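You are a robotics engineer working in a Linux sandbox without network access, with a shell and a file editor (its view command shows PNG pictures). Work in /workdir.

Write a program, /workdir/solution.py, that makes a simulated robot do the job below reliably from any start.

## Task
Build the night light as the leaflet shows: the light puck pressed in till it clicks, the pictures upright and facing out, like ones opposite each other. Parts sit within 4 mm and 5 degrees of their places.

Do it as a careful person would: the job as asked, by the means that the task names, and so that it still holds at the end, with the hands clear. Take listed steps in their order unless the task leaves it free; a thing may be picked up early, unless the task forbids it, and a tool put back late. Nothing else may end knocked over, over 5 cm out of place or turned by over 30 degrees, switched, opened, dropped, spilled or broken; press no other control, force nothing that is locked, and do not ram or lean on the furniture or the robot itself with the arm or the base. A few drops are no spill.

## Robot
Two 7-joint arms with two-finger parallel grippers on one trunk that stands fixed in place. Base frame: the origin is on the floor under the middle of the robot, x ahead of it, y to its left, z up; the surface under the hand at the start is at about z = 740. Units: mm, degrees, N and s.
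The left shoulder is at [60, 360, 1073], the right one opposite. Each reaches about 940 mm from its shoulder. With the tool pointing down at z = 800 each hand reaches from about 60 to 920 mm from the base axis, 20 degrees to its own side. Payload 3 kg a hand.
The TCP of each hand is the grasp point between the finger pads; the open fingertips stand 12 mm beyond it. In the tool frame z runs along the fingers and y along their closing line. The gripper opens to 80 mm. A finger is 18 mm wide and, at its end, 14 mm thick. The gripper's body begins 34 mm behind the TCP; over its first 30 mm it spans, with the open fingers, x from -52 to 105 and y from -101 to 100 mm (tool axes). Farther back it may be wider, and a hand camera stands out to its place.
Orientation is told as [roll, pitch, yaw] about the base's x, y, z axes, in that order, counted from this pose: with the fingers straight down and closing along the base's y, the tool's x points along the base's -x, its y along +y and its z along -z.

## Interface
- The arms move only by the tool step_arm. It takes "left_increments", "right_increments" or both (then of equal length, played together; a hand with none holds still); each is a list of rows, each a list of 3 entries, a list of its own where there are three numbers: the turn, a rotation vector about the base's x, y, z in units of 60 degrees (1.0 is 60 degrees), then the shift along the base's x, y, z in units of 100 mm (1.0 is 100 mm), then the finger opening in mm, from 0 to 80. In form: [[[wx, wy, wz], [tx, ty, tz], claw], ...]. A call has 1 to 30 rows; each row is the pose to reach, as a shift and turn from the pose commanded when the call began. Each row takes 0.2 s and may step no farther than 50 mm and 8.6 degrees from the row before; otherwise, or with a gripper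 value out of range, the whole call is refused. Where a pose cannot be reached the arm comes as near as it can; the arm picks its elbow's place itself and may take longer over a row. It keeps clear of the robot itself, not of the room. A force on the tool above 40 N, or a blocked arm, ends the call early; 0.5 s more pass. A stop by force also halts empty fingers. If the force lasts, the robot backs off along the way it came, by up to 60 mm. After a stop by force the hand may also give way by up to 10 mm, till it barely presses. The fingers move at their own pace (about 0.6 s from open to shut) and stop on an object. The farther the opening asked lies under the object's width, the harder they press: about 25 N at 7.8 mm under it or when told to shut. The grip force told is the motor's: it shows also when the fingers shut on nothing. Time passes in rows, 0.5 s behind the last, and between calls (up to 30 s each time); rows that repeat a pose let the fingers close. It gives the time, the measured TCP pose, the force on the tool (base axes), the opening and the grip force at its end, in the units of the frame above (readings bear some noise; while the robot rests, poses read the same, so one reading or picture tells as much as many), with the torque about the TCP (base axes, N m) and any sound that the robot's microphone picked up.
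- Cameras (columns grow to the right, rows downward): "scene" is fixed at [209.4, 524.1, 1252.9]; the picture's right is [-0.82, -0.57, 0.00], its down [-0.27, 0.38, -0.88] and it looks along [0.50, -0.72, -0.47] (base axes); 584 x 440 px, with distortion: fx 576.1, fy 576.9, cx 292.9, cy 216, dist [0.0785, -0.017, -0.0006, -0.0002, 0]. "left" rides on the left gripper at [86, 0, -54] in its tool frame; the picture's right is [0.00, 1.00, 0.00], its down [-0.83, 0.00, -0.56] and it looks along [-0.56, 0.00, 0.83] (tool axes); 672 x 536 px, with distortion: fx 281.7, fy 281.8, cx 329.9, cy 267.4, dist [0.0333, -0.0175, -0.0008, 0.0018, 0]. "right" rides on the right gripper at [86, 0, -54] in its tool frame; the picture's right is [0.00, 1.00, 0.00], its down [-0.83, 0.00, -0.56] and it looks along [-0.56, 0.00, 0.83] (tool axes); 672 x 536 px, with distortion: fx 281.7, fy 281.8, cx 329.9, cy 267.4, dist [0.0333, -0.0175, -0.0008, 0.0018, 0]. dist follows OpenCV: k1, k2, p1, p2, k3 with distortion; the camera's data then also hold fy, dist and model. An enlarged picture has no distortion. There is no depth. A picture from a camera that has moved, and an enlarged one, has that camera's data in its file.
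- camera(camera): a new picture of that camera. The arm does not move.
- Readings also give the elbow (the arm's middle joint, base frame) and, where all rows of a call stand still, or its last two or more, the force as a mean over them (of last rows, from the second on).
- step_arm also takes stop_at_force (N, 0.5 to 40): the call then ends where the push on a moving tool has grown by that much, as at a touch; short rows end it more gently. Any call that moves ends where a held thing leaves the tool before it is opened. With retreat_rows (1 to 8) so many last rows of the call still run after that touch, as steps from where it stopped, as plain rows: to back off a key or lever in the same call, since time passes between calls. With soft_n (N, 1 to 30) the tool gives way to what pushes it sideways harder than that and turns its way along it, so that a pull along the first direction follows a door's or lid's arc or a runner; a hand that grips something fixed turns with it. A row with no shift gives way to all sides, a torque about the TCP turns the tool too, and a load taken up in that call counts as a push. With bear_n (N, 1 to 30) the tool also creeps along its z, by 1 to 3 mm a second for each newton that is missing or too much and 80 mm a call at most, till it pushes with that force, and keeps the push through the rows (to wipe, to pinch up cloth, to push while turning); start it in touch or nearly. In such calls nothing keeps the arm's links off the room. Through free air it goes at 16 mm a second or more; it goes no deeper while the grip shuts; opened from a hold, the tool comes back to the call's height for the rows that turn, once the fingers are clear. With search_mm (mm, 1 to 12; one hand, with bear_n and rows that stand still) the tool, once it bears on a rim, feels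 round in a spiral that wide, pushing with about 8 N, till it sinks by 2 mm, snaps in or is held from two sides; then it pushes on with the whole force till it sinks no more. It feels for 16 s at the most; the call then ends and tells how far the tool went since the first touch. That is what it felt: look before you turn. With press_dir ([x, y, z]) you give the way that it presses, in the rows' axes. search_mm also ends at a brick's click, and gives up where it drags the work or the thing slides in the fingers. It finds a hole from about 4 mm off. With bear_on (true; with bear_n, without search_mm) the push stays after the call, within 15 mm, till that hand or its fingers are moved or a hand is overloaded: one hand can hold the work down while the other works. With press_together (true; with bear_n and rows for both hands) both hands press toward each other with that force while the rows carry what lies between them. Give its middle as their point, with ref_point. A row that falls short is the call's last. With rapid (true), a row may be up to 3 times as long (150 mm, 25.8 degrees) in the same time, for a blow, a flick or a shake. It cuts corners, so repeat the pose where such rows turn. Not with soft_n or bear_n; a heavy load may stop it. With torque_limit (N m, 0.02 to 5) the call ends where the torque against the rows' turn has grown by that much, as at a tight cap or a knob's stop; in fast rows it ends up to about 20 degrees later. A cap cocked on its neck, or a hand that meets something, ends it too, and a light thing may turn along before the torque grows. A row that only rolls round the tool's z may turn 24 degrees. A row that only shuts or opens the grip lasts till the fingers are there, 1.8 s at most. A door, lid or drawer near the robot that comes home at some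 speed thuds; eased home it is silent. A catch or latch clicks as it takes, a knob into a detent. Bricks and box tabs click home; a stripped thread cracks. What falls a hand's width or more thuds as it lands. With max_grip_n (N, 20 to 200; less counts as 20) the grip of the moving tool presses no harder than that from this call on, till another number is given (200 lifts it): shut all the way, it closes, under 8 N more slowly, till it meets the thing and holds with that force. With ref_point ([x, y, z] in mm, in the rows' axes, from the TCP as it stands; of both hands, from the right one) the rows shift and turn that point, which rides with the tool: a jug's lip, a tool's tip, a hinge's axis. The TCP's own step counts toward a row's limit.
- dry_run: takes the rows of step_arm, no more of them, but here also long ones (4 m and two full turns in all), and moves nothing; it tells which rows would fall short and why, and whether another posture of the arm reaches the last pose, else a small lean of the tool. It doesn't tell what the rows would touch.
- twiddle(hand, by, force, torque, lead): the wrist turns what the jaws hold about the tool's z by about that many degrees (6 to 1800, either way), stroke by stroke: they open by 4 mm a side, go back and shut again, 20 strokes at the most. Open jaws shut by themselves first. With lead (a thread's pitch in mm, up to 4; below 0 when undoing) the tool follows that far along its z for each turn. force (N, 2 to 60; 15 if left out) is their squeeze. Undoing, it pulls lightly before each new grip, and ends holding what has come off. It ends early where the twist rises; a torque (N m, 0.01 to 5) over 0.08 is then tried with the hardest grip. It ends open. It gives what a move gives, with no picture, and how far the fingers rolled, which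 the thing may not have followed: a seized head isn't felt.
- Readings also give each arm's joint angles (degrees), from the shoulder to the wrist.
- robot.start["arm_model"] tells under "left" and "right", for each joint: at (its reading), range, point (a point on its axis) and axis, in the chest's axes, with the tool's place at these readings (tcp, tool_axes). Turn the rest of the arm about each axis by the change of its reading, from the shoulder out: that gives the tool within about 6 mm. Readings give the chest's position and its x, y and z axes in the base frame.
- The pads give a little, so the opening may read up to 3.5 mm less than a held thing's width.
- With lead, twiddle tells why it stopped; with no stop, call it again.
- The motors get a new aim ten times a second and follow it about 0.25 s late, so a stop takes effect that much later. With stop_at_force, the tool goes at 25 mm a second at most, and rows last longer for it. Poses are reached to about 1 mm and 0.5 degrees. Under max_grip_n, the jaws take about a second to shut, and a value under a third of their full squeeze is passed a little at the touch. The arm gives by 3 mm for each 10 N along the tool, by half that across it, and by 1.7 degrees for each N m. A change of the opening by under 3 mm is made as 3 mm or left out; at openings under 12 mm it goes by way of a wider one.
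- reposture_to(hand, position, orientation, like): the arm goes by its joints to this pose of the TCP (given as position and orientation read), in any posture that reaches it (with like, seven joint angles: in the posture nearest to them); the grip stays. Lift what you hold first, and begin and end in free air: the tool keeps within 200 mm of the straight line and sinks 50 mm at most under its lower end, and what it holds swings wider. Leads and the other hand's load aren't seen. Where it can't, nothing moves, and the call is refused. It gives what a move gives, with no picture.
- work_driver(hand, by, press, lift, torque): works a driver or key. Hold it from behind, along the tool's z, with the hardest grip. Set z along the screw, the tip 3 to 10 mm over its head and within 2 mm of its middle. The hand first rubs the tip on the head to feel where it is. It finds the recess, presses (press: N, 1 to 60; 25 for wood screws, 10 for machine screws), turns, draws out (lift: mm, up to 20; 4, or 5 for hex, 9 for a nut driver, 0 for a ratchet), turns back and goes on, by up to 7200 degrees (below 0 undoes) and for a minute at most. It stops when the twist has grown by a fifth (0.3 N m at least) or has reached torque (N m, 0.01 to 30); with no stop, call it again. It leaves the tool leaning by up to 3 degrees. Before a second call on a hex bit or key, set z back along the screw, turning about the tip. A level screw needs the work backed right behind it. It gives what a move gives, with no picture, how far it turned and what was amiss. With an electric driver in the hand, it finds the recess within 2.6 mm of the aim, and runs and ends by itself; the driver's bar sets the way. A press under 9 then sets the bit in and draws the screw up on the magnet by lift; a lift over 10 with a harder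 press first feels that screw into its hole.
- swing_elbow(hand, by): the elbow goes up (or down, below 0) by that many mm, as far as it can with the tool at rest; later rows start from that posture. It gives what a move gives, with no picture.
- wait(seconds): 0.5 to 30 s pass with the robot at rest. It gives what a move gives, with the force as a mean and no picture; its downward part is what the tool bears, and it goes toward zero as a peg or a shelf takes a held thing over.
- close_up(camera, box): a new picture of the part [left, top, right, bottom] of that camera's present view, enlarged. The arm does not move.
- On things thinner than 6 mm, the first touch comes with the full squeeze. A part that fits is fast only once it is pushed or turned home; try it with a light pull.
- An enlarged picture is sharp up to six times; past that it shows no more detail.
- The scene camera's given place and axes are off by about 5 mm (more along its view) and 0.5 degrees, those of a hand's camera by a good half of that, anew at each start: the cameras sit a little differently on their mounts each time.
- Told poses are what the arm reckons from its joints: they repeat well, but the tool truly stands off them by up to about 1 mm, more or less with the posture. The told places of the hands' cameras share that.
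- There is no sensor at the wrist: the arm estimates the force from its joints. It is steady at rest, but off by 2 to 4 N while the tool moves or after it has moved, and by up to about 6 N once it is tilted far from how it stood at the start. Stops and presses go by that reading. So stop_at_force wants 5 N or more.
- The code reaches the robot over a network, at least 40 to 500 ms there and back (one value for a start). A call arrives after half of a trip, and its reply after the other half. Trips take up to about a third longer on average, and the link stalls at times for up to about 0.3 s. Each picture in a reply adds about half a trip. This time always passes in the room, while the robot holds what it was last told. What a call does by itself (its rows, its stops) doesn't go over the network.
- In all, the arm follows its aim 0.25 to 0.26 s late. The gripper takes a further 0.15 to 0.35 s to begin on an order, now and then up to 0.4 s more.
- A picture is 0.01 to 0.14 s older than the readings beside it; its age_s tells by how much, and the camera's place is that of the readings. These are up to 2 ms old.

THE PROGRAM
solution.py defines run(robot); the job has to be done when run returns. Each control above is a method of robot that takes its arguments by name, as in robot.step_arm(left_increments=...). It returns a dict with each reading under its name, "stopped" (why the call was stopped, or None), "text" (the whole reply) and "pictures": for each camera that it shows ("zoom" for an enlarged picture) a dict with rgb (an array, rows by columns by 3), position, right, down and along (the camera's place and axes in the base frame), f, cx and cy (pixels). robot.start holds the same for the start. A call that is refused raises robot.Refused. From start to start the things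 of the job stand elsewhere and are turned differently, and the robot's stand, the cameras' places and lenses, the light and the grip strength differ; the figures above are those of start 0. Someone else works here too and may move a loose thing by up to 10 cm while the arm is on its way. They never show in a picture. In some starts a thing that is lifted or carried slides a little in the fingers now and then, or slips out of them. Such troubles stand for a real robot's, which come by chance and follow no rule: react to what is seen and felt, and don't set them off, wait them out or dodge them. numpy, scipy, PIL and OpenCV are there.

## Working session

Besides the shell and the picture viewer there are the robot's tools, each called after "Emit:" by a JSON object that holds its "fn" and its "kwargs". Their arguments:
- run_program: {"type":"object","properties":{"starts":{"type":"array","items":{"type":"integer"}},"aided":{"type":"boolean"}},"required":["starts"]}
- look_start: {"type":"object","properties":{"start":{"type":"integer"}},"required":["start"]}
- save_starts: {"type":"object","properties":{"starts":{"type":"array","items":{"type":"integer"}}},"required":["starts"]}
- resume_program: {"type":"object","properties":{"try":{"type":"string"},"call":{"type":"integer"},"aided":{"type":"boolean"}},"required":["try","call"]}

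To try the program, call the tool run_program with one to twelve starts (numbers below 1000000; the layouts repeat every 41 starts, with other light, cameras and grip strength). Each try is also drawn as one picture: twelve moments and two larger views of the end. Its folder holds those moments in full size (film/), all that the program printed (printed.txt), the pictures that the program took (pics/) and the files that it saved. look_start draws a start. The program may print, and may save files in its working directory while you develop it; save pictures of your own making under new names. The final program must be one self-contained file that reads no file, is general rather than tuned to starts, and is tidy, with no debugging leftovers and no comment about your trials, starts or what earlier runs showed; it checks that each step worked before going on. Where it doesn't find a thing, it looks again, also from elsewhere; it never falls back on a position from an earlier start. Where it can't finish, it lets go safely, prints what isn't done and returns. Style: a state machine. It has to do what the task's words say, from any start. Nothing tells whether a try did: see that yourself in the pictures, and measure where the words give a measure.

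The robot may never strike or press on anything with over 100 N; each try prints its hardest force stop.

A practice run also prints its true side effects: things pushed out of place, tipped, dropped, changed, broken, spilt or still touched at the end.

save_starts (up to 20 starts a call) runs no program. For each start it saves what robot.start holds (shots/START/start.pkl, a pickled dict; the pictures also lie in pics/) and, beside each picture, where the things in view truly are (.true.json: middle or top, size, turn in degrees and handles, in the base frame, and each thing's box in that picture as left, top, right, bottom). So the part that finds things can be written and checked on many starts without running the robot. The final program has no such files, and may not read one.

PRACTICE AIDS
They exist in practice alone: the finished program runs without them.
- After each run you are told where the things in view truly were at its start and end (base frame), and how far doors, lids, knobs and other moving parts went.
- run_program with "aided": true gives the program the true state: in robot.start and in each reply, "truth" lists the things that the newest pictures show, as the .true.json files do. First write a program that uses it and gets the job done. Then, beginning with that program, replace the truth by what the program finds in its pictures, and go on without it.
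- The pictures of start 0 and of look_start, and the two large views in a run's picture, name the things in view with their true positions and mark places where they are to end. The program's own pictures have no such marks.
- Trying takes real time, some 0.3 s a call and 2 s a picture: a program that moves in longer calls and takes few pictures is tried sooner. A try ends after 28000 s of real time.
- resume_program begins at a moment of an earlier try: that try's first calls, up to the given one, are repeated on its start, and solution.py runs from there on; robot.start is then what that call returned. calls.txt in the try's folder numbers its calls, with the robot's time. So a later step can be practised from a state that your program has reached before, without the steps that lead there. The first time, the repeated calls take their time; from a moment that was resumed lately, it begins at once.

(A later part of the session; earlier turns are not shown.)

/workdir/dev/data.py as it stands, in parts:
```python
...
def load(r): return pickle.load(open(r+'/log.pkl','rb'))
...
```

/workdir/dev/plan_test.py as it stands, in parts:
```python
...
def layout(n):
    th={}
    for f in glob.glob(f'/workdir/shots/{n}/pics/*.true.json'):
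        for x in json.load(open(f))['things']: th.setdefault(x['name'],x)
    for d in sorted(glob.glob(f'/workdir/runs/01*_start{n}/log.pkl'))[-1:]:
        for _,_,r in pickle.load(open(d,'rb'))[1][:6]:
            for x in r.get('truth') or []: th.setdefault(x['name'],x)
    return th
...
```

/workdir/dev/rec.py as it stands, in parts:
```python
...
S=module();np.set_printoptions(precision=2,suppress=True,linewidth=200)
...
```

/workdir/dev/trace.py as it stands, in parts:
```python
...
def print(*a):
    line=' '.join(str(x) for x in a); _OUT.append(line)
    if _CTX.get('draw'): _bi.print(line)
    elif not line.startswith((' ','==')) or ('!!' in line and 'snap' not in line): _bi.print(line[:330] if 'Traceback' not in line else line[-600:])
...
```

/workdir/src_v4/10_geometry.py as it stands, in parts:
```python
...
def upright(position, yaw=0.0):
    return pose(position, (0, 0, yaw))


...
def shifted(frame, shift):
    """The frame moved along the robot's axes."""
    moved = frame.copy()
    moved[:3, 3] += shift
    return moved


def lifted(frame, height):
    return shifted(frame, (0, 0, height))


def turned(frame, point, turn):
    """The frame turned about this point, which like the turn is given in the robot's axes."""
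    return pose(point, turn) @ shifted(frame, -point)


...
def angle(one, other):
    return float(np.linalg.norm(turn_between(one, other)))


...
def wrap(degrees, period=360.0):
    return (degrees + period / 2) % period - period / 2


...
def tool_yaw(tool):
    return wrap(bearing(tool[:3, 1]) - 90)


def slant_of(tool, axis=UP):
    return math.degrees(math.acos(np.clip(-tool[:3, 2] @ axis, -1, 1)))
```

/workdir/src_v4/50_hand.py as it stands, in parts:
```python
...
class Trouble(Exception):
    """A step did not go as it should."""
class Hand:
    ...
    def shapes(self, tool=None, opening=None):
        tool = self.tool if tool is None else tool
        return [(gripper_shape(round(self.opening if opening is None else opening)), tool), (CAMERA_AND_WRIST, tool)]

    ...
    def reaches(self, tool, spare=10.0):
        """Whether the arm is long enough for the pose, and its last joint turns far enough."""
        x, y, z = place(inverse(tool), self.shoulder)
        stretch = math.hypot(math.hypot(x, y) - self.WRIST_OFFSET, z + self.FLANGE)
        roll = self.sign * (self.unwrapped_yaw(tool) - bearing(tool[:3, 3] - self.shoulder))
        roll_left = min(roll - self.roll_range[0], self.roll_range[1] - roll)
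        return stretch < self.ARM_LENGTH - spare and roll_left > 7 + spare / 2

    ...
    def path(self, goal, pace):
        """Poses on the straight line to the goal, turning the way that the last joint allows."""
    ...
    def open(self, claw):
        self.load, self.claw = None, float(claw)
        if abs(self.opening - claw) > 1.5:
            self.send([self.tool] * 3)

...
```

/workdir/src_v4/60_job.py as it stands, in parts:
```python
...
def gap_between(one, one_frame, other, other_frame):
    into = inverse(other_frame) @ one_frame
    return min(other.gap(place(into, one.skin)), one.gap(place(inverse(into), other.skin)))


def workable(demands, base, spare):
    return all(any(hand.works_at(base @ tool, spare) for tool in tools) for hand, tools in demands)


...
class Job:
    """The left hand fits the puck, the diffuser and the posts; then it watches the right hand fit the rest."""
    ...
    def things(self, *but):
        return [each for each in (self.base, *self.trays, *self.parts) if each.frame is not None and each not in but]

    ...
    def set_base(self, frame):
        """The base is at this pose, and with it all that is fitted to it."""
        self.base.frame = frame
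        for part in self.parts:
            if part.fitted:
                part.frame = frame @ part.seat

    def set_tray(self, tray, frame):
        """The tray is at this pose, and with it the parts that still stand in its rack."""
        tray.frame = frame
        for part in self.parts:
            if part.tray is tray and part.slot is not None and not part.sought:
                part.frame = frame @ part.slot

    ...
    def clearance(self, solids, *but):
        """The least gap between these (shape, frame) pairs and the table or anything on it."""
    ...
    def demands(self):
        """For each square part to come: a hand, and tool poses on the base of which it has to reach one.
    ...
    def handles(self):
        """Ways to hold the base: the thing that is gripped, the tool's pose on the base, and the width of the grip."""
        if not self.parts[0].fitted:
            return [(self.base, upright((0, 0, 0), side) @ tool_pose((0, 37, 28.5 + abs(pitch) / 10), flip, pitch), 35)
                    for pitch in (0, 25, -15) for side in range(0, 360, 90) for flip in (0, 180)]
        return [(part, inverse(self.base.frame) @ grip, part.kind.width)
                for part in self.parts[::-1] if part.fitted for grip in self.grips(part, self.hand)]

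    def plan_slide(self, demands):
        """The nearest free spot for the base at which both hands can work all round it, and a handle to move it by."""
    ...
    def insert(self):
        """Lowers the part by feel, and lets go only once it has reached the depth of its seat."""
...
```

View /tmp/m.png

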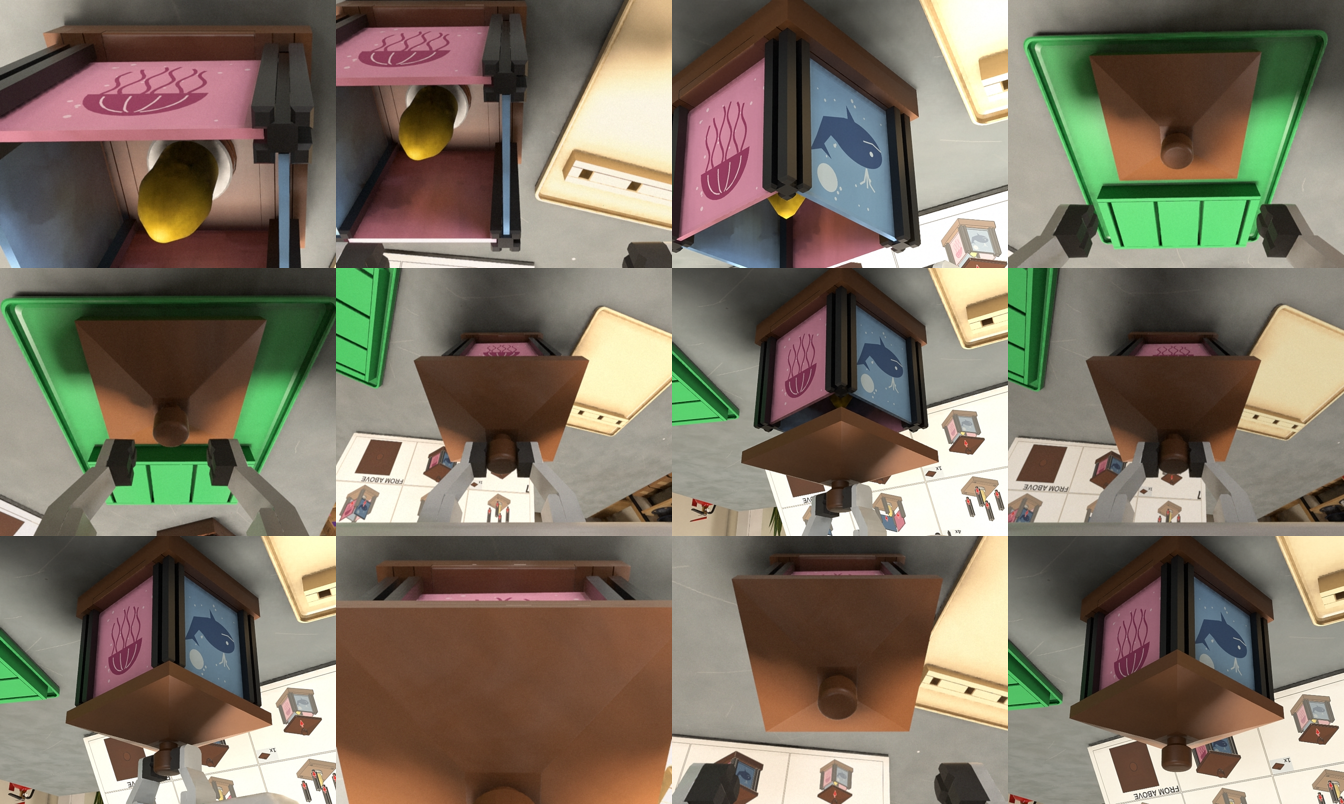

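Emit:
{"fn": "run_program", "kwargs": {"starts": [20,21,22,23,24,25,26,27,28,29]}}

```text
start 20: the program ran to its end; ended at 563 s after 382 calls; force stops 0; side effects: none; picture: runs/029_start20/film.png
truly, at the start (base frame, mm): lamp base middle [704.0, 2.0, 750.0], turned -168.0 degrees; yellow diffuser middle [718.0, 154.0, 772.0], turned -33.0 degrees; lamp post middle [786.0, 296.0, 794.0], turned -90.0 degrees; lamp post middle [786.0, 252.0, 794.0], turned -90.0 degrees; lamp post middle [786.0, 208.0, 794.0], turned -90.0 degrees; lamp post middle [786.0, 164.0, 794.0], turned -90.0 degrees; whale panel middle [810.0, -180.0, 785.0], turned -94.0 degrees; jellyfish panel middle [764.0, -177.0, 785.0], turned -94.0 degrees; jellyfish panel middle [672.0, -171.0, 785.0], turned -94.0 degrees; whale panel middle [718.0, -174.0, 785.0], turned -94.0 degrees; lamp roof middle [733.0, -293.0, 768.0], turned -94.0 degrees; light puck middle [691.0, 270.0, 761.0], turned -90.0 degrees; beige lamp tray middle [731.0, 230.0, 749.0], turned -90.0 degrees; green lamp tray middle [737.0, -241.0, 751.0], turned -94.0 degrees
truly, at the end (base frame, mm): lamp base middle [685.0, -10.0, 750.0], turned -163.0 degrees; yellow diffuser middle [685.0, -10.0, 800.0], turned -29.0 degrees; lamp post middle [630.0, 20.0, 796.0], turned -72.0 degrees; lamp post middle [655.0, -64.0, 796.0], turned 17.0 degrees; lamp post middle [714.0, 45.0, 796.0], turned 17.0 degrees; lamp post middle [740.0, -39.0, 796.0], turned 16.0 degrees; whale panel middle [672.0, 33.0, 801.0], turned -163.0 degrees; jellyfish panel middle [642.0, -23.0, 801.0], turned -73.0 degrees; jellyfish panel middle [726.0, 3.0, 801.0], turned 107.0 degrees; whale panel middle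 [698.0, -51.0, 801.0], turned 16.0 degrees; lamp roof middle [685.0, -9.0, 862.0], turned -163.0 degrees; light puck middle [685.0, -10.0, 771.0], turned -89.0 degrees
LOCATE: the diffuser is not where it was
The night light is built.

start 21: the program ran to its end; ended at 525 s after 381 calls; force stops 0; side effects: none; picture: runs/029_start21/film.png
truly, at the start (base frame, mm): lamp base middle [708.0, 46.0, 750.0], turned -107.0 degrees; yellow diffuser middle [621.0, 208.0, 772.0], turned -164.0 degrees; lamp post middle [736.0, 346.0, 794.0], turned -90.0 degrees; lamp post middle [736.0, 302.0, 794.0], turned -90.0 degrees; lamp post middle [736.0, 258.0, 794.0], turned -90.0 degrees; lamp post middle [736.0, 214.0, 794.0], turned -90.0 degrees; whale panel middle [755.0, -130.0, 785.0], turned -87.0 degrees; jellyfish panel middle [709.0, -133.0, 785.0], turned -87.0 degrees; jellyfish panel middle [617.0, -137.0, 785.0], turned -87.0 degrees; whale panel middle [663.0, -135.0, 785.0], turned -87.0 degrees; lamp roof middle [692.0, -252.0, 768.0], turned -87.0 degrees; light puck middle [615.0, 277.0, 761.0], turned -105.0 degrees; green lamp tray middle [689.0, -200.0, 751.0], turned -87.0 degrees; beige lamp tray middle [681.0, 280.0, 749.0], turned -90.0 degrees
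truly, at the end (base frame, mm): lamp base middle [685.0, 36.0, 750.0], turned -137.0 degrees; yellow diffuser middle [685.0, 36.0, 800.0], turned -165.0 degrees; lamp post middle [687.0, 98.0, 796.0], turned -136.0 degrees; lamp post middle [623.0, 37.0, 796.0], turned -47.0 degrees; lamp post middle [748.0, 34.0, 796.0], turned -47.0 degrees; lamp post middle [684.0, -26.0, 796.0], turned -47.0 degrees; whale panel middle [718.0, 66.0, 801.0], turned 133.0 degrees; jellyfish panel middle [656.0, 68.0, 801.0], turned -137.0 degrees; jellyfish panel middle [716.0, 4.0, 801.0], turned 43.0 degrees; whale panel middle [653.0, 6.0, 801.0], turned -46.0 degrees; lamp roof middle [685.0, 36.0, 862.0], turned -136.0 degrees; light puck middle [685.0, 36.0, 771.0], turned -106.0 degrees; beige lamp tray middle [681.0, 280.0, 749.0], turned -90.0 degrees
The night light is built.

start 22: the program ran to its end; ended at 475 s after 379 calls; force stops 0; side effects: none; picture: runs/029_start22/film.png
truly, at the start (base frame, mm): lamp base middle [840.0, -89.0, 750.0], turned -127.0 degrees; yellow diffuser middle [704.0, 77.0, 772.0], turned 96.0 degrees; lamp post middle [788.0, 189.0, 794.0], turned -94.0 degrees; lamp post middle [785.0, 145.0, 794.0], turned -94.0 degrees; lamp post middle [781.0, 101.0, 794.0], turned -94.0 degrees; lamp post middle [778.0, 57.0, 794.0], turned -94.0 degrees; whale panel middle [802.0, -258.0, 785.0], turned -95.0 degrees; jellyfish panel middle [756.0, -254.0, 785.0], turned -95.0 degrees; jellyfish panel middle [665.0, -245.0, 785.0], turned -95.0 degrees; whale panel middle [710.0, -249.0, 785.0], turned -95.0 degrees; lamp roof middle [722.0, -369.0, 768.0], turned -95.0 degrees; light puck middle [691.0, 170.0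, 761.0], turned -94.0 degrees; green lamp tray middle [727.0, -317.0, 751.0], turned -95.0 degrees; beige lamp tray middle [728.0, 127.0, 749.0], turned -94.0 degrees
truly, at the end (base frame, mm): lamp base middle [661.0, -71.0, 750.0], turned -127.0 degrees; yellow diffuser middle [661.0, -70.0, 800.0], turned 89.0 degrees; lamp post middle [653.0, -9.0, 796.0], turned -127.0 degrees; lamp post middle [600.0, -79.0, 796.0], turned -36.0 degrees; lamp post middle [723.0, -62.0, 796.0], turned -37.0 degrees; lamp post middle [670.0, -132.0, 796.0], turned -37.0 degrees; whale panel middle [689.0, -35.0, 801.0], turned 143.0 degrees; jellyfish panel middle [626.0, -43.0, 801.0], turned -126.0 degrees; jellyfish panel middle [697.0, -97.0, 801.0], turned 53.0 degrees; whale panel middle [636.0, -106.0, 801.0], turned -38.0 degrees; lamp roof middle [661.0, -70.0, 862.0], turned -127.0 degrees; light puck middle [661.0, -71.0, 771.0], turned -101.0 degrees
The night light is built.

start 23: the program ran to its end; ended at 664 s after 376 calls; force stops 0; side effects: none; picture: runs/029_start23/film.png
truly, at the start (base frame, mm): lamp base middle [689.0, -2.0, 750.0], turned -176.0 degrees; yellow diffuser middle [647.0, 201.0, 772.0], turned 9.0 degrees; lamp post middle [686.0, 246.0, 794.0], turned -90.0 degrees; lamp post middle [686.0, 202.0, 794.0], turned -90.0 degrees; lamp post middle [686.0, 158.0, 794.0], turned -90.0 degrees; lamp post middle [686.0, 114.0, 794.0], turned -90.0 degrees; whale panel middle [720.0, -241.0, 785.0], turned -101.0 degrees; jellyfish panel middle [675.0, -233.0, 785.0], turned -101.0 degrees; jellyfish panel middle [585.0, -215.0, 785.0], turned -101.0 degrees; whale panel middle [630.0, -224.0, 785.0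], turned -101.0 degrees; lamp roof middle [630.0, -344.0, 768.0], turned -101.0 degrees; light puck middle [591.0, 220.0, 761.0], turned -90.0 degrees; green lamp tray middle [640.0, -293.0, 751.0], turned -101.0 degrees; beige lamp tray middle [631.0, 180.0, 749.0], turned -90.0 degrees; night light leaflet middle [936.0, -27.0, 873.0], turned -82.0 degrees
truly, at the end (base frame, mm): lamp base middle [684.0, -13.0, 750.0], turned -159.0 degrees; yellow diffuser middle [685.0, -13.0, 800.0], turned 177.0 degrees; lamp post middle [628.0, 13.0, 796.0], turned -69.0 degrees; lamp post middle [659.0, -70.0, 796.0], turned 21.0 degrees; lamp post middle [710.0, 44.0, 796.0], turned 21.0 degrees; lamp post middle [741.0, -38.0, 796.0], turned 21.0 degrees; whale panel middle [668.0, 28.0, 801.0], turned -159.0 degrees; jellyfish panel middle [644.0, -28.0, 801.0], turned -69.0 degrees; jellyfish panel middle [726.0, 3.0, 801.0], turned 111.0 degrees; whale panel middle [701.0, -54.0, 801.0], turned 21.0 degrees; lamp roof middle [685.0, -13.0, 862.0], turned -159.0 degrees; light puck middle [684.0, -13.0, 771.0], turned -98.0 degrees; green lamp tray middle [638.0, -292.0, 751.0], turned -101.0 degrees; beige lamp tray middle [631.0, 180.0, 749.0], turned -90.0 degrees
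The night light is built.

start 24: the program ran to its end; ended at 375 s after 51 calls; force stops 0; side effects: none; picture: runs/029_start24/film.png
truly, at the start (base frame, mm): lamp base middle [840.0, 44.0, 750.0], turned 107.0 degrees; yellow diffuser middle [711.0, 184.0, 772.0], turned 59.0 degrees; lamp post middle [786.0, 296.0, 794.0], turned -90.0 degrees; lamp post middle [786.0, 252.0, 794.0], turned -90.0 degrees; lamp post middle [786.0, 208.0, 794.0], turned -90.0 degrees; lamp post middle [786.0, 164.0, 794.0], turned -90.0 degrees; whale panel middle [817.0, -134.0, 785.0], turned -86.0 degrees; jellyfish panel middle [771.0, -137.0, 785.0], turned -86.0 degrees; jellyfish panel middle [679.0, -143.0, 785.0], turned -86.0 degrees; whale panel middle [725.0, -140.0, 785.0], turned -86.0 degrees; lamp roof middle [755.0, -257.0, 768.0], turned -86.0 degrees; light puck middle [673.0, 286.0, 761.0], turned 42.0 degrees; green lamp tray middle [752.0, -205.0, 751.0], turned -86.0 degrees; beige lamp tray middle [731.0, 230.0, 749.0], turned -90.0 degrees
truly, at the end (base frame, mm): lamp base middle [840.0, 44.0, 750.0], turned 107.0 degrees; yellow diffuser middle [711.0, 184.0, 772.0], turned 59.0 degrees; lamp post middle [786.0, 296.0, 794.0], turned -90.0 degrees; lamp post middle [786.0, 252.0, 794.0], turned -90.0 degrees; lamp post middle [786.0, 208.0, 794.0], turned -90.0 degrees; lamp post middle [786.0, 164.0, 794.0], turned -90.0 degrees; whale panel middle [817.0, -134.0, 785.0], turned -86.0 degrees; jellyfish panel middle [771.0, -137.0, 785.0], turned -86.0 degrees; jellyfish panel middle [679.0, -143.0, 785.0], turned -86.0 degrees; whale panel middle [725.0, -140.0, 785.0], turned -86.0 degrees; lamp roof middle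 [755.0, -257.0, 768.0], turned -86.0 degrees; light puck middle [673.0, 286.0, 761.0], turned 42.0 degrees
MAKE_ROOM: there is no spot for the base that both hands reach
MAKE_ROOM: there is no spot for the base that both hands reach
MAKE_ROOM: there is no spot for the base that both hands reach
MAKE_ROOM: there is no spot for the base that both hands reach
MAKE_ROOM: there is no spot for the base that both hands reach
MAKE_ROOM: there is no spot for the base that both hands reach
MAKE_ROOM: there is no spot for the base that both hands reach
MAKE_ROOM: there is no spot for the base that both hands reach
Not fitted: puck, diffuser, post, post, post, post, panel, panel, panel, panel, roof

start 25: the program ran to its end; ended at 555 s after 378 calls; force stops 0; side effects: none; picture: runs/029_start25/film.png
truly, at the start (base frame, mm): lamp base middle [725.0, -125.0, 750.0], turned -171.0 degrees; yellow diffuser middle [634.0, 69.0, 772.0], turned 26.0 degrees; lamp post middle [726.0, 195.0, 794.0], turned -95.0 degrees; lamp post middle [722.0, 151.0, 794.0], turned -95.0 degrees; lamp post middle [719.0, 107.0, 794.0], turned -95.0 degrees; lamp post middle [715.0, 63.0, 794.0], turned -95.0 degrees; whale panel middle [774.0, -289.0, 785.0], turned -86.0 degrees; jellyfish panel middle [729.0, -292.0, 785.0], turned -86.0 degrees; jellyfish panel middle [637.0, -299.0, 785.0], turned -86.0 degrees; whale panel middle [683.0, -296.0, 785.0], turned -86.0 degrees; lamp roof middle [715.0, -412.0, 768.0], turned -86.0 degrees; light puck middle [629.0, 177.0, 761.0], turned -95.0 degrees; beige lamp tray middle [666.0, 134.0, 749.0], turned -95.0 degrees; green lamp tray middle [711.0, -360.0, 751.0], turned -86.0 degrees
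truly, at the end (base frame, mm): lamp base middle [655.0, -56.0, 750.0], turned -171.0 degrees; yellow diffuser middle [656.0, -56.0, 800.0], turned 19.0 degrees; lamp post middle [605.0, -19.0, 796.0], turned -80.0 degrees; lamp post middle [619.0, -106.0, 796.0], turned 8.0 degrees; lamp post middle [692.0, -5.0, 796.0], turned 9.0 degrees; lamp post middle [706.0, -93.0, 796.0], turned 9.0 degrees; whale panel middle [648.0, -12.0, 801.0], turned -171.0 degrees; jellyfish panel middle [612.0, -62.0, 801.0], turned -81.0 degrees; jellyfish panel middle [699.0, -48.0, 801.0], turned 99.0 degrees; whale panel middle [662.0, -100.0, 801.0], turned 8.0 degrees; lamp roof middle [655.0, -55.0, 862.0], turned -81.0 degrees; light puck middle [655.0, -56.0, 771.0], turned -102.0 degrees; green lamp tray middle [710.0, -360.0, 751.0], turned -85.0 degrees
The night light is built.

start 26: the program ran to its end; ended at 569 s after 383 calls; force stops 0; side effects: none; picture: runs/029_start26/film.png
truly, at the start (base frame, mm): lamp base middle [682.0, -88.0, 750.0], turned -18.0 degrees; yellow diffuser middle [666.0, 57.0, 772.0], turned 85.0 degrees; lamp post middle [741.0, 192.0, 794.0], turned -88.0 degrees; lamp post middle [743.0, 148.0, 794.0], turned -88.0 degrees; lamp post middle [744.0, 104.0, 794.0], turned -88.0 degrees; lamp post middle [746.0, 60.0, 794.0], turned -88.0 degrees; whale panel middle [751.0, -263.0, 785.0], turned -84.0 degrees; jellyfish panel middle [705.0, -267.0, 785.0], turned -84.0 degrees; jellyfish panel middle [614.0, -277.0, 785.0], turned -84.0 degrees; whale panel middle [660.0, -272.0, 785.0], turned -84.0 degrees; lamp roof middle [695.0, -387.0, 768.0], turned -84.0 degrees; light puck middle [647.0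, 162.0, 761.0], turned -88.0 degrees; beige lamp tray middle [689.0, 123.0, 749.0], turned -88.0 degrees; green lamp tray middle [690.0, -336.0, 751.0], turned -84.0 degrees
truly, at the end (base frame, mm): lamp base middle [653.0, -72.0, 750.0], turned -19.0 degrees; yellow diffuser middle [653.0, -72.0, 800.0], turned 80.0 degrees; lamp post middle [626.0, -16.0, 796.0], turned -107.0 degrees; lamp post middle [597.0, -99.0, 796.0], turned -19.0 degrees; lamp post middle [709.0, -45.0, 796.0], turned -19.0 degrees; lamp post middle [680.0, -128.0, 796.0], turned -20.0 degrees; whale panel middle [668.0, -30.0, 801.0], turned 161.0 degrees; jellyfish panel middle [611.0, -57.0, 801.0], turned -109.0 degrees; jellyfish panel middle [694.0, -86.0, 801.0], turned 71.0 degrees; whale panel middle [638.0, -113.0, 801.0], turned -19.0 degrees; lamp roof middle [652.0, -71.0, 863.0], turned -109.0 degrees; light puck middle [653.0, -72.0, 771.0], turned -92.0 degrees; green lamp tray middle [688.0, -336.0, 751.0], turned -84.0 degrees
The night light is built.

start 27: the program ran to its end; ended at 518 s after 396 calls; force stops 0; side effects: none; picture: runs/029_start27/film.png
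truly, at the start (base frame, mm): lamp base middle [715.0, -36.0, 750.0], turned 156.0 degrees; yellow diffuser middle [721.0, 119.0, 772.0], turned -119.0 degrees; lamp post middle [788.0, 248.0, 794.0], turned -95.0 degrees; lamp post middle [784.0, 204.0, 794.0], turned -95.0 degrees; lamp post middle [780.0, 160.0, 794.0], turned -95.0 degrees; lamp post middle [776.0, 116.0, 794.0], turned -95.0 degrees; whale panel middle [810.0, -240.0, 785.0], turned -99.0 degrees; jellyfish panel middle [764.0, -233.0, 785.0], turned -99.0 degrees; jellyfish panel middle [674.0, -219.0, 785.0], turned -99.0 degrees; whale panel middle [719.0, -226.0, 785.0], turned -99.0 degrees; lamp roof middle [724.0, -346.0, 768.0], turned -99.0 degrees; light puck middle [691.0, 230.0, 761.0], turned -95.0 degrees; beige lamp tray middle [727.0, 187.0, 749.0], turned -95.0 degrees; green lamp tray middle [732.0, -295.0, 751.0], turned -99.0 degrees
truly, at the end (base frame, mm): lamp base middle [686.0, -18.0, 750.0], turned 125.0 degrees; yellow diffuser middle [686.0, -18.0, 800.0], turned -130.0 degrees; lamp post middle [697.0, 43.0, 796.0], turned -145.0 degrees; lamp post middle [625.0, -8.0, 796.0], turned -56.0 degrees; lamp post middle [747.0, -29.0, 796.0], turned -55.0 degrees; lamp post middle [676.0, -79.0, 796.0], turned -55.0 degrees; whale panel middle [723.0, 7.0, 801.0], turned 125.0 degrees; jellyfish panel middle [662.0, 18.0, 801.0], turned -145.0 degrees; jellyfish panel middle [711.0, -54.0, 801.0], turned 35.0 degrees; whale panel middle [651.0, -44.0, 801.0], turned -54.0 degrees; lamp roof middle [686.0, -18.0, 863.0], turned -144.0 degrees; light puck middle [686.0, -18.0, 771.0], turned -104.0 degrees
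The night light is built.

start 28: the program ran to its end; ended at 516 s after 372 calls; force stops 0; side effects: none; picture: runs/029_start28/film.png
truly, at the start (base frame, mm): lamp base middle [661.0, -38.0, 750.0], turned -76.0 degrees; yellow diffuser middle [565.0, 201.0, 772.0], turned 81.0 degrees; lamp post middle [681.0, 245.0, 794.0], turned -86.0 degrees; lamp post middle [684.0, 201.0, 794.0], turned -86.0 degrees; lamp post middle [687.0, 157.0, 794.0], turned -86.0 degrees; lamp post middle [690.0, 113.0, 794.0], turned -86.0 degrees; whale panel middle [700.0, -237.0, 785.0], turned -79.0 degrees; jellyfish panel middle [655.0, -245.0, 785.0], turned -79.0 degrees; jellyfish panel middle [565.0, -263.0, 785.0], turned -79.0 degrees; whale panel middle [610.0, -254.0, 785.0], turned -79.0 degrees; lamp roof middle [654.0, -366.0, 768.0], turned -79.0 degrees; light puck middle [635.0, 211.0, 761.0], turned -7.0 degrees; green lamp tray middle [645.0, -314.0, 751.0], turned -79.0 degrees; beige lamp tray middle [631.0, 175.0, 749.0], turned -86.0 degrees
truly, at the end (base frame, mm): lamp base middle [663.0, -39.0, 750.0], turned -76.0 degrees; yellow diffuser middle [663.0, -40.0, 800.0], turned 84.0 degrees; lamp post middle [609.0, -8.0, 796.0], turned -76.0 degrees; lamp post middle [631.0, -93.0, 796.0], turned 14.0 degrees; lamp post middle [694.0, 14.0, 796.0], turned 14.0 degrees; lamp post middle [716.0, -71.0, 796.0], turned 14.0 degrees; whale panel middle [652.0, 4.0, 801.0], turned -166.0 degrees; jellyfish panel middle [620.0, -51.0, 801.0], turned -75.0 degrees; jellyfish panel middle [706.0, -28.0, 801.0], turned 105.0 degrees; whale panel middle [674.0, -82.0, 801.0], turned 14.0 degrees; lamp roof middle [663.0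, -39.0, 863.0], turned -76.0 degrees; light puck middle [663.0, -39.0, 771.0], turned 8.0 degrees; green lamp tray middle [644.0, -315.0, 751.0], turned -79.0 degrees; beige lamp tray middle [631.0, 175.0, 749.0], turned -86.0 degrees
The night light is built.

start 29: the program ran to its end; ended at 499 s after 382 calls; force stops 0; side effects: none; picture: runs/029_start29/film.png
truly, at the start (base frame, mm): lamp base middle [721.0, 16.0, 750.0], turned 3.0 degrees; yellow diffuser middle [696.0, 171.0, 772.0], turned 8.0 degrees; lamp post middle [786.0, 296.0, 794.0], turned -90.0 degrees; lamp post middle [786.0, 252.0, 794.0], turned -90.0 degrees; lamp post middle [786.0, 208.0, 794.0], turned -90.0 degrees; lamp post middle [786.0, 164.0, 794.0], turned -90.0 degrees; whale panel middle [813.0, -166.0, 785.0], turned -100.0 degrees; jellyfish panel middle [767.0, -159.0, 785.0], turned -100.0 degrees; jellyfish panel middle [677.0, -143.0, 785.0], turned -100.0 degrees; whale panel middle [722.0, -151.0, 785.0], turned -100.0 degrees; lamp roof middle [725.0, -271.0, 768.0], turned -100.0 degrees; light puck middle [691.0, 270.0, 761.0], turned -90.0 degrees; beige lamp tray middle [731.0, 230.0, 749.0], turned -90.0 degrees; green lamp tray middle [734.0, -220.0, 751.0], turned -100.0 degrees
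truly, at the end (base frame, mm): lamp base middle [695.0, 15.0, 750.0], turned 21.0 degrees; yellow diffuser middle [696.0, 14.0, 800.0], turned -1.0 degrees; lamp post middle [638.0, 40.0, 796.0], turned -69.0 degrees; lamp post middle [670.0, -42.0, 796.0], turned 21.0 degrees; lamp post middle [721.0, 72.0, 796.0], turned 21.0 degrees; lamp post middle [752.0, -11.0, 796.0], turned 21.0 degrees; whale panel middle [679.0, 55.0, 801.0], turned -159.0 degrees; jellyfish panel middle [654.0, 0.0, 801.0], turned -68.0 degrees; jellyfish panel middle [737.0, 30.0, 801.0], turned 111.0 degrees; whale panel middle [711.0, -26.0, 801.0], turned 21.0 degrees; lamp roof middle [695.0, 15.0, 862.0], turned -159.0 degrees; light puck middle [695.0, 15.0, 771.0], turned -99.0 degrees
The night light is built.
```

View /workdir/runs/029_start24/film.png

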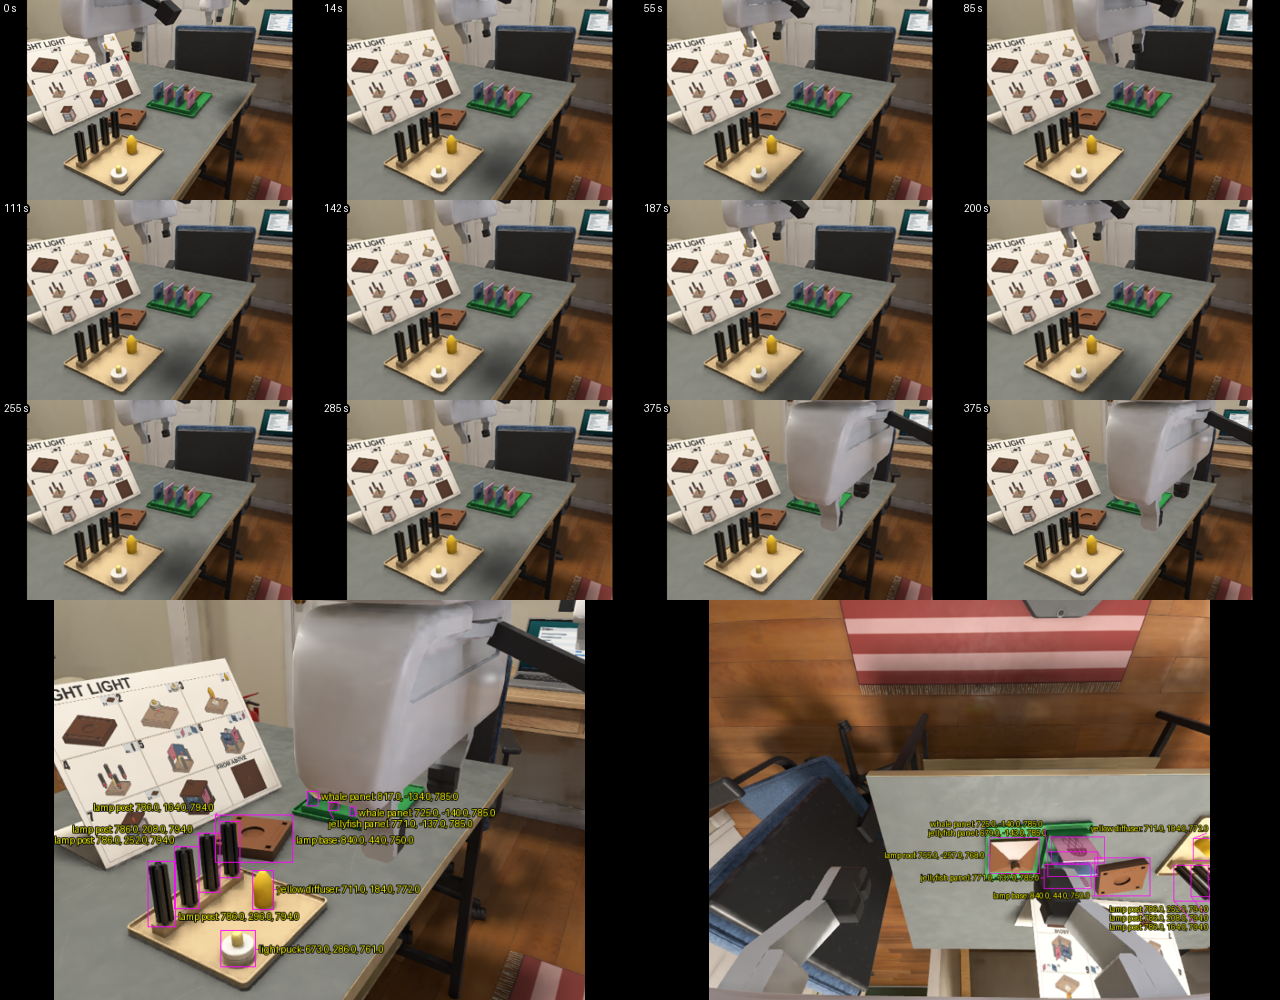

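```bash
cd /workdir; cat dev/plan_test.py; cat dev/sub.py; cat dev/rec.py
```

```text
"""plan_test.py N: planning on the true layouts of the saved starts, jittered."""
import sys,json,pickle,glob,time,types,numpy as np
sys.path.insert(0,'/workdir/dev')
from rec import S
rng=np.random.default_rng(int(sys.argv[2]) if len(sys.argv)>2 else 0)
import functools
S.Hand.gets_to=lambda self,tool:True
@functools.lru_cache(None)
def layout(n):
    th={}
    for f in glob.glob(f'/workdir/shots/{n}/pics/*.true.json'):
        for x in json.load(open(f))['things']: th.setdefault(x['name'],x)
    for d in sorted(glob.glob(f'/workdir/runs/01*_start{n}/log.pkl'))[-1:]:
        for _,_,r in pickle.load(open(d,'rb'))[1][:6]:
            for x in r.get('truth') or []: th.setdefault(x['name'],x)
    return th
def job_for(n,jit):
    st=pickle.load(open(f'/workdir/shots/{n}/start.pkl','rb')); th=layout(n)
    job=S.Job(types.SimpleNamespace(start=st,Refused=Exception)); job.table_edge=400
    J=lambda: S.upright((*rng.uniform(-jit,jit,2),0),rng.uniform(-jit,jit)/3)
    U=lambda x,z,dy=0: S.upright((*x['centre'][:2],z),x['yaw']+dy)
    tb,tg=U(th['beige lamp tray'],740,90),U(th['green lamp tray'],740,90)
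    job.trays[0].frame,job.trays[1].frame=tb@J(),tg@J()
    b=U(th['lamp base'],740)@J()
    job.set_base(S.upright(b[:3,3],S.wrap(S.yaw_of(b),90) if not jit else rng.uniform(-45,45)))
    for p in job.parts:
        old=tb if p.tray is job.trays[0] else tg
        if p.slot is not None: p.frame=p.tray.frame@p.slot
        else:
            x=th.get({'puck':'light puck','diffuser':'yellow diffuser','roof':'lamp roof'}[p.name])
            if x is None: return None
            p.frame=p.tray.frame@S.inverse(old)@U(x,744)
    if min(S.gap_between(S.BASE,job.base.frame,t.shape,t.frame) for t in job.trays)<5: return None
    return job
if __name__=='__main__':
  bad=0;tot=0
  for rep in range(int(sys.argv[1])):
    for n in range(20):
        job=job_for(n,40 if rep else 0)
        if job is None: continue
        t=time.process_time(); msg=''; tot+=1
        try:
            dem=job.demands()
            if not S.workable(dem,job.base.frame,8):
                job.hand=min(job.hands.values(),key=lambda each: np.linalg.norm(each.shoulder-job.base.frame[:3,3]))
                spot,pinch,w=job.plan_slide(dem); msg=f'slide {(spot-job.base.frame)[:2,3]} {S.angle(spot,job.base.frame):.0f}'; job.set_base(spot)
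            dt=time.process_time()-t
            job.park=lambda h:None; job.watch=lambda:None
            while job.next_part() is not S.State.WITHDRAW:
                p=job.part
                if p.kind is S.PANEL_KIND and rng.random()<.5: p.frame=p.frame@S.HALF_TURN
                g=job.choose_grip(p)
                if S.slant_of(g)>1: msg+=f' {p.name}:{S.slant_of(g):.0f}'
                assert job.placing(p,S.inverse(g)@p.frame) is not None
                p.fitted=True; job.set_base(job.base.frame)
            if not rep or dt>8 or 'post' in msg or 'panel' in msg or 'roof' in msg: print(n,'ok',msg,f'{dt:.1f}s')
        except S.Trouble as e:
            bad+=1; print(rep,n,'FAIL',e,'base',job.base.frame[:2,3],round(S.yaw_of(job.base.frame)),[ (t.frame[:2,3].round().tolist(),round(S.yaw_of(t.frame))) for t in job.trays],[p.name for p in job.parts if not p.fitted][:1],f'{time.process_time()-t:.0f}s')
  print(bad,'of',tot)
def sub(p,*pairs):
    s=open('/workdir/'+p).read()
    for a,b in pairs:
        assert s.count(a)==1,(p,a,s.count(a))
        s=s.replace(a,b)
    open('/workdir/'+p,'w').write(s)
"""Loads a try's recorded pictures as Views, with the calibration worked out again."""
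import sys,pickle,glob,cv2,numpy as np,types
def module():
    text='\n\n'.join(open(f).read() for f in sorted(glob.glob(__import__('os').environ.get('SRC','/workdir/src')+'/*.py')))
    m=types.ModuleType('sol');sys.modules['sol']=m;exec(compile(text,'sol','exec'),m.__dict__);return m
S=module();np.set_printoptions(precision=2,suppress=True,linewidth=200)
class Rec:
    def __init__(s,run):
        s.start,s.log=pickle.load(open(run+'/log.pkl','rb'));s.Refused=Exception;s.run=run
        files=sorted((f for f in glob.glob(run+'/pics/*.png') if '/000_' not in f),key=lambda f:int(f.split('/')[-1].split('_')[0]))
        s.files={}
        for i,(n,k,r) in enumerate(s.log):
            for p in r['pictures']: s.files[i+1]=files.pop(0)
        for k,p in s.start['pictures'].items(): p['rgb']=cv2.imread(f'{run}/pics/000_{k}.png')[...,::-1].copy()
        s.job=S.Job(s)
        for side,h in s.job.hands.items():
            s.n=next(i+1 for i,(n,k,r) in enumerate(s.log) if n=='camera' and k['camera']==side); s.sync(s.n); h.calibrate()
    def sync(s,n):
        for h in s.job.hands.values():
            r=next((r for _,_,r in s.log[:n][::-1] if h.side+'_position' in r),s.start); h.read(r)
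    def camera(s,**kw):
        r=s.log[s.n-1][2]; return {'pictures':{k:dict(p,rgb=cv2.imread(s.files[s.n])[...,::-1].copy()) for k,p in r['pictures'].items()}}
    def view(s,n):
        s.n=n;s.sync(n);h=s.job.hands[s.log[n-1][1]['camera']];pic=list(s.camera()['pictures'].values())[0]
        return S.View(pic,h.tool@h.mount,h.white,[(S.gripper_shape(round(h.opening)),h.tool,0.4)]+[(*x,3.0) for x in s.job.other(h).shapes()])
    def truth(s,n,name): return [x for x in s.log[n-1][2]['truth'] if name in x['name']]
    def fits(s,state,shape):
        import re;st=''
        for l in open(s.run+'/trace.txt'):
            if l.startswith('=='): st=l[3:]
            m=re.match(r'\s+fit\[(\d+)\] (\w+) at \[(.*?)\] yaw (\S+)',l)
            if m and st.startswith(state) and m.group(2)==shape: yield int(m.group(1)),S.upright(np.array(m.group(3).split(),float),float(m.group(4)))
def draw(view,items):
    im=np.clip(view.rgb*140,0,255).astype(np.uint8)
    for shape,frame,*scr in items:
        e=S.Edges(view,shape,frame,1,scr[0] if scr else ())
        if e.count:
            for p in np.rint(e.pixels).astype(int): im[p[1],p[0]:p[0]+2]=(255,0,0); im[p[1]+1,p[0]:p[0]+2]=(0,255,0)
    return im
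def sheet(ims,name,cols=3,scale=1):
    ims=[cv2.resize(i,None,fx=scale,fy=scale,interpolation=cv2.INTER_AREA) for i in ims]
    h=max(i.shape[0] for i in ims);w=max(i.shape[1] for i in ims)
    W=np.zeros((h*((len(ims)+cols-1)//cols),w*cols,3),np.uint8)
    for k,i in enumerate(ims): W[h*(k//cols):h*(k//cols)+i.shape[0],w*(k%cols):w*(k%cols)+i.shape[1]]=i
    cv2.imwrite('/workdir/pics/'+name,W[...,::-1])
```

```bash
cd /workdir; cat > dev/lay.py <<'E'
"""Layouts parsed from pasted start lines, for planning tests."""
import sys,pickle,types,re,numpy as np
sys.path.insert(0,'/workdir/dev')
from rec import S
S.Hand.gets_to=lambda self,tool:True
ST=pickle.load(open('/workdir/shots/0/start.pkl','rb'))
# base x,y,yaw; beige x,y,yaw; green x,y,yaw; puck; diffuser; roof x,y,yaw
L={20:((704,2,-168),(731,230,-90),(737,-241,-94),(691,270),(718,154),(733,-293,-94)),
21:((708,46,-107),(681,280,-90),(689,-200,-87),(615,277),(621,208),(692,-252,-87)),
22:((840,-89,-127),(728,127,-94),(727,-317,-95),(691,170),(704,77),(722,-369,-95)),
23:((689,-2,-176),(631,180,-90),(640,-293,-101),(591,220),(647,201),(630,-344,-101)),
24:((840,44,107),(731,230,-90),(752,-205,-86),(673,286),(711,184),(755,-257,-86)),
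25:((725,-125,-171),(666,134,-95),(711,-360,-86),(629,177),(634,69),(715,-412,-86)),
26:((682,-88,-18),(689,123,-88),(690,-336,-84),(647,162),(666,57),(695,-387,-84)),
27:((715,-36,156),(727,187,-95),(732,-295,-99),(691,230),(721,119),(724,-346,-99)),
28:((661,-38,-76),(631,175,-86),(645,-314,-79),(635,211),(565,201),(654,-366,-79)),
29:((721,16,3),(731,230,-90),(734,-220,-100),(691,270),(696,171),(725,-271,-100))}
def job_from(l,edge=450):
    b,tb,tg,pk,df,rf=l
    job=S.Job(types.SimpleNamespace(start=ST,Refused=Exception)); job.table_edge=edge
    job.set_tray(job.trays[0],S.upright((*tb[:2],740),tb[2]+90)); job.set_tray(job.trays[1],S.upright((*tg[:2],740),tg[2]+90))
    job.set_base(S.upright((*b[:2],740),S.wrap(b[2],90)))
    job.parts[0].frame=S.upright((*pk,744)); job.parts[1].frame=S.upright((*df,744)); job.parts[-1].frame=S.upright((*rf[:2],744),rf[2])
    return job
E
cat > /tmp/t.py <<'E'
import sys; sys.path.insert(0,'/workdir/dev')
from lay import *
import itertools,math,collections
job=job_from(L[24]); dem=job.demands(); start=job.base.frame
for hand in job.hands.values():
    job.hand=hand
    print(hand.side)
    for thing,pinch,w in job.handles():
        t=start@pinch
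        r=hand.reaches(S.lifted(t,80),5)
        if r: print('  yaw',round(S.tool_yaw(t)),'slant',round(S.slant_of(t)),t[:3,3],'clear',round(job.clearance(hand.shapes(t,w+15),thing),1),'along',[round(job.clearance(hand.shapes(S.shifted(t,(-dx,-dx*0.15,0)),w+15),thing)) for dx in (30,60,90,120,150)])
    try: print(job.plan_slide(dem))
    except S.Trouble as e: print(e)
c=[]
for x,y,turn in itertools.product(range(-300,21,10),range(-150,151,10),range(-36,37,6)):
    spot=S.shifted(start,(x,y,0))@S.upright((0,0,0),turn)
    if S.workable(dem,spot,6) and min(S.gap_between(S.BASE,spot,t.shape,t.frame) for t in job.things(job.base))>6: c.append((x,y,turn))
print(len(c),sorted(c,key=lambda m:math.hypot(*m[:2]))[:10])
E
python3 /tmp/t.py
```

```text
left
  yaw -163 slant 25 [829.18  79.38 771.  ] clear -14.5 along [-1, 13, 15, 21, 21]
  yaw 17 slant 15 [829.18  79.38 770.  ] clear -17.4 along [-6, 15, 14, 17, 21]
  yaw -73 slant 15 [804.62  33.18 770.  ] clear 3.7 along [19, 21, 20, 21, 20]
there is no spot for the base that both hands reach
right
  yaw -163 slant 25 [850.82   8.62 771.  ] clear 13.2 along [-8, -3, -9, -13, -5]
there is no spot for the base that both hands reach
2840 [(-120, -20, -30), (-120, -30, -36), (-130, -10, -36), (-130, -10, -30), (-130, -10, -24), (-130, -20, -36), (-130, -20, -30), (-130, -20, -24), (-130, -20, -18), (-130, -20, -12)]
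```

```bash
cd /workdir; cat > dev/slide_test.py <<'E'
"""slide_test.py N seed: slide planning on known layouts with the base displaced and turned."""
import sys,time; sys.path.insert(0,'/workdir/dev')
from lay import *
import plan_test as P
for n in range(20):
    th=P.layout(n)
    try:
        g=lambda k:(*th[k]['centre'][:2],th[k]['yaw'])
        L[n]=(g('lamp base'),g('beige lamp tray'),g('green lamp tray'),g('light puck')[:2],g('yellow diffuser')[:2],g('lamp roof'))
    except KeyError as e: pass
def cases(reps,seed):
    rng=np.random.default_rng(seed)
    for rep in range(reps):
        for n in sorted(L):
            l=list(L[n])
            for _ in range(30):
                r,a=(rng.uniform(0,100),rng.uniform(0,2*np.pi)) if rep else (0,0)
                l[0]=(round(L[n][0][0]+r*np.cos(a)),round(L[n][0][1]+r*np.sin(a)),round(rng.uniform(-45,45)) if rep else L[n][0][2])
                job=job_from(l,l[1][0]-260)
                if l[0][0]<l[1][0]+150 and min(S.gap_between(S.BASE,job.base.frame,t.shape,t.frame) for t in job.trays)>(8 if rep else 0): yield n,tuple(l),job; break
def slide(job):
    msg=''
    for k in range(4):
        dem=job.demands()
        if S.workable(dem,job.base.frame,2 if k else 8): return msg
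        job.hand=job.left if job.base.frame[1,3]>0 else job.right
        out=job.plan_slide(dem); spot,pinch=out[-3:-1]
        msg+=f' slide {(spot-job.base.frame)[:2,3]} {S.angle(spot,job.base.frame):.0f} slant {S.slant_of(job.base.frame@pinch):.0f}'; job.set_base(spot)
    raise S.Trouble('too many')
if __name__=='__main__':
    bad=tot=0
    for n,l,job in cases(int(sys.argv[1]),int(sys.argv[2])):
        t=time.process_time(); tot+=1
        try:
            msg=slide(job)
            if time.process_time()-t>10 or msg.count('slide')>1: print(n,l[0],'ok',msg,f'{time.process_time()-t:.0f}s',flush=True)
        except S.Trouble as e: bad+=1; print(n,'FAIL',l[:3],f'{time.process_time()-t:.0f}s',flush=True)
    print(bad,'of',tot)
E
(timeout 550 python3 dev/slide_test.py 5 1 > /tmp/s1.txt &  timeout 550 python3 dev/slide_test.py 5 2 > /tmp/s2.txt; wait); cut -c1-170 /tmp/s1.txt /tmp/s2.txt
```

```text
24 FAIL ((840, 44, 107), (731, 230, -90), (752, -205, -86)) 82s
24 FAIL ((871, 74, 42), (731, 230, -90), (752, -205, -86)) 49s
24 FAIL ((841, 46, 22), (731, 230, -90), (752, -205, -86)) 78s
3 of 150
24 FAIL ((840, 44, 107), (731, 230, -90), (752, -205, -86)) 76s
24 FAIL ((839, 26, -29), (731, 230, -90), (752, -205, -86)) 124s
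10 (852, -15, 27) ok  slide [-200.  -60.] 24 slant 25 33s
2 of 150
```

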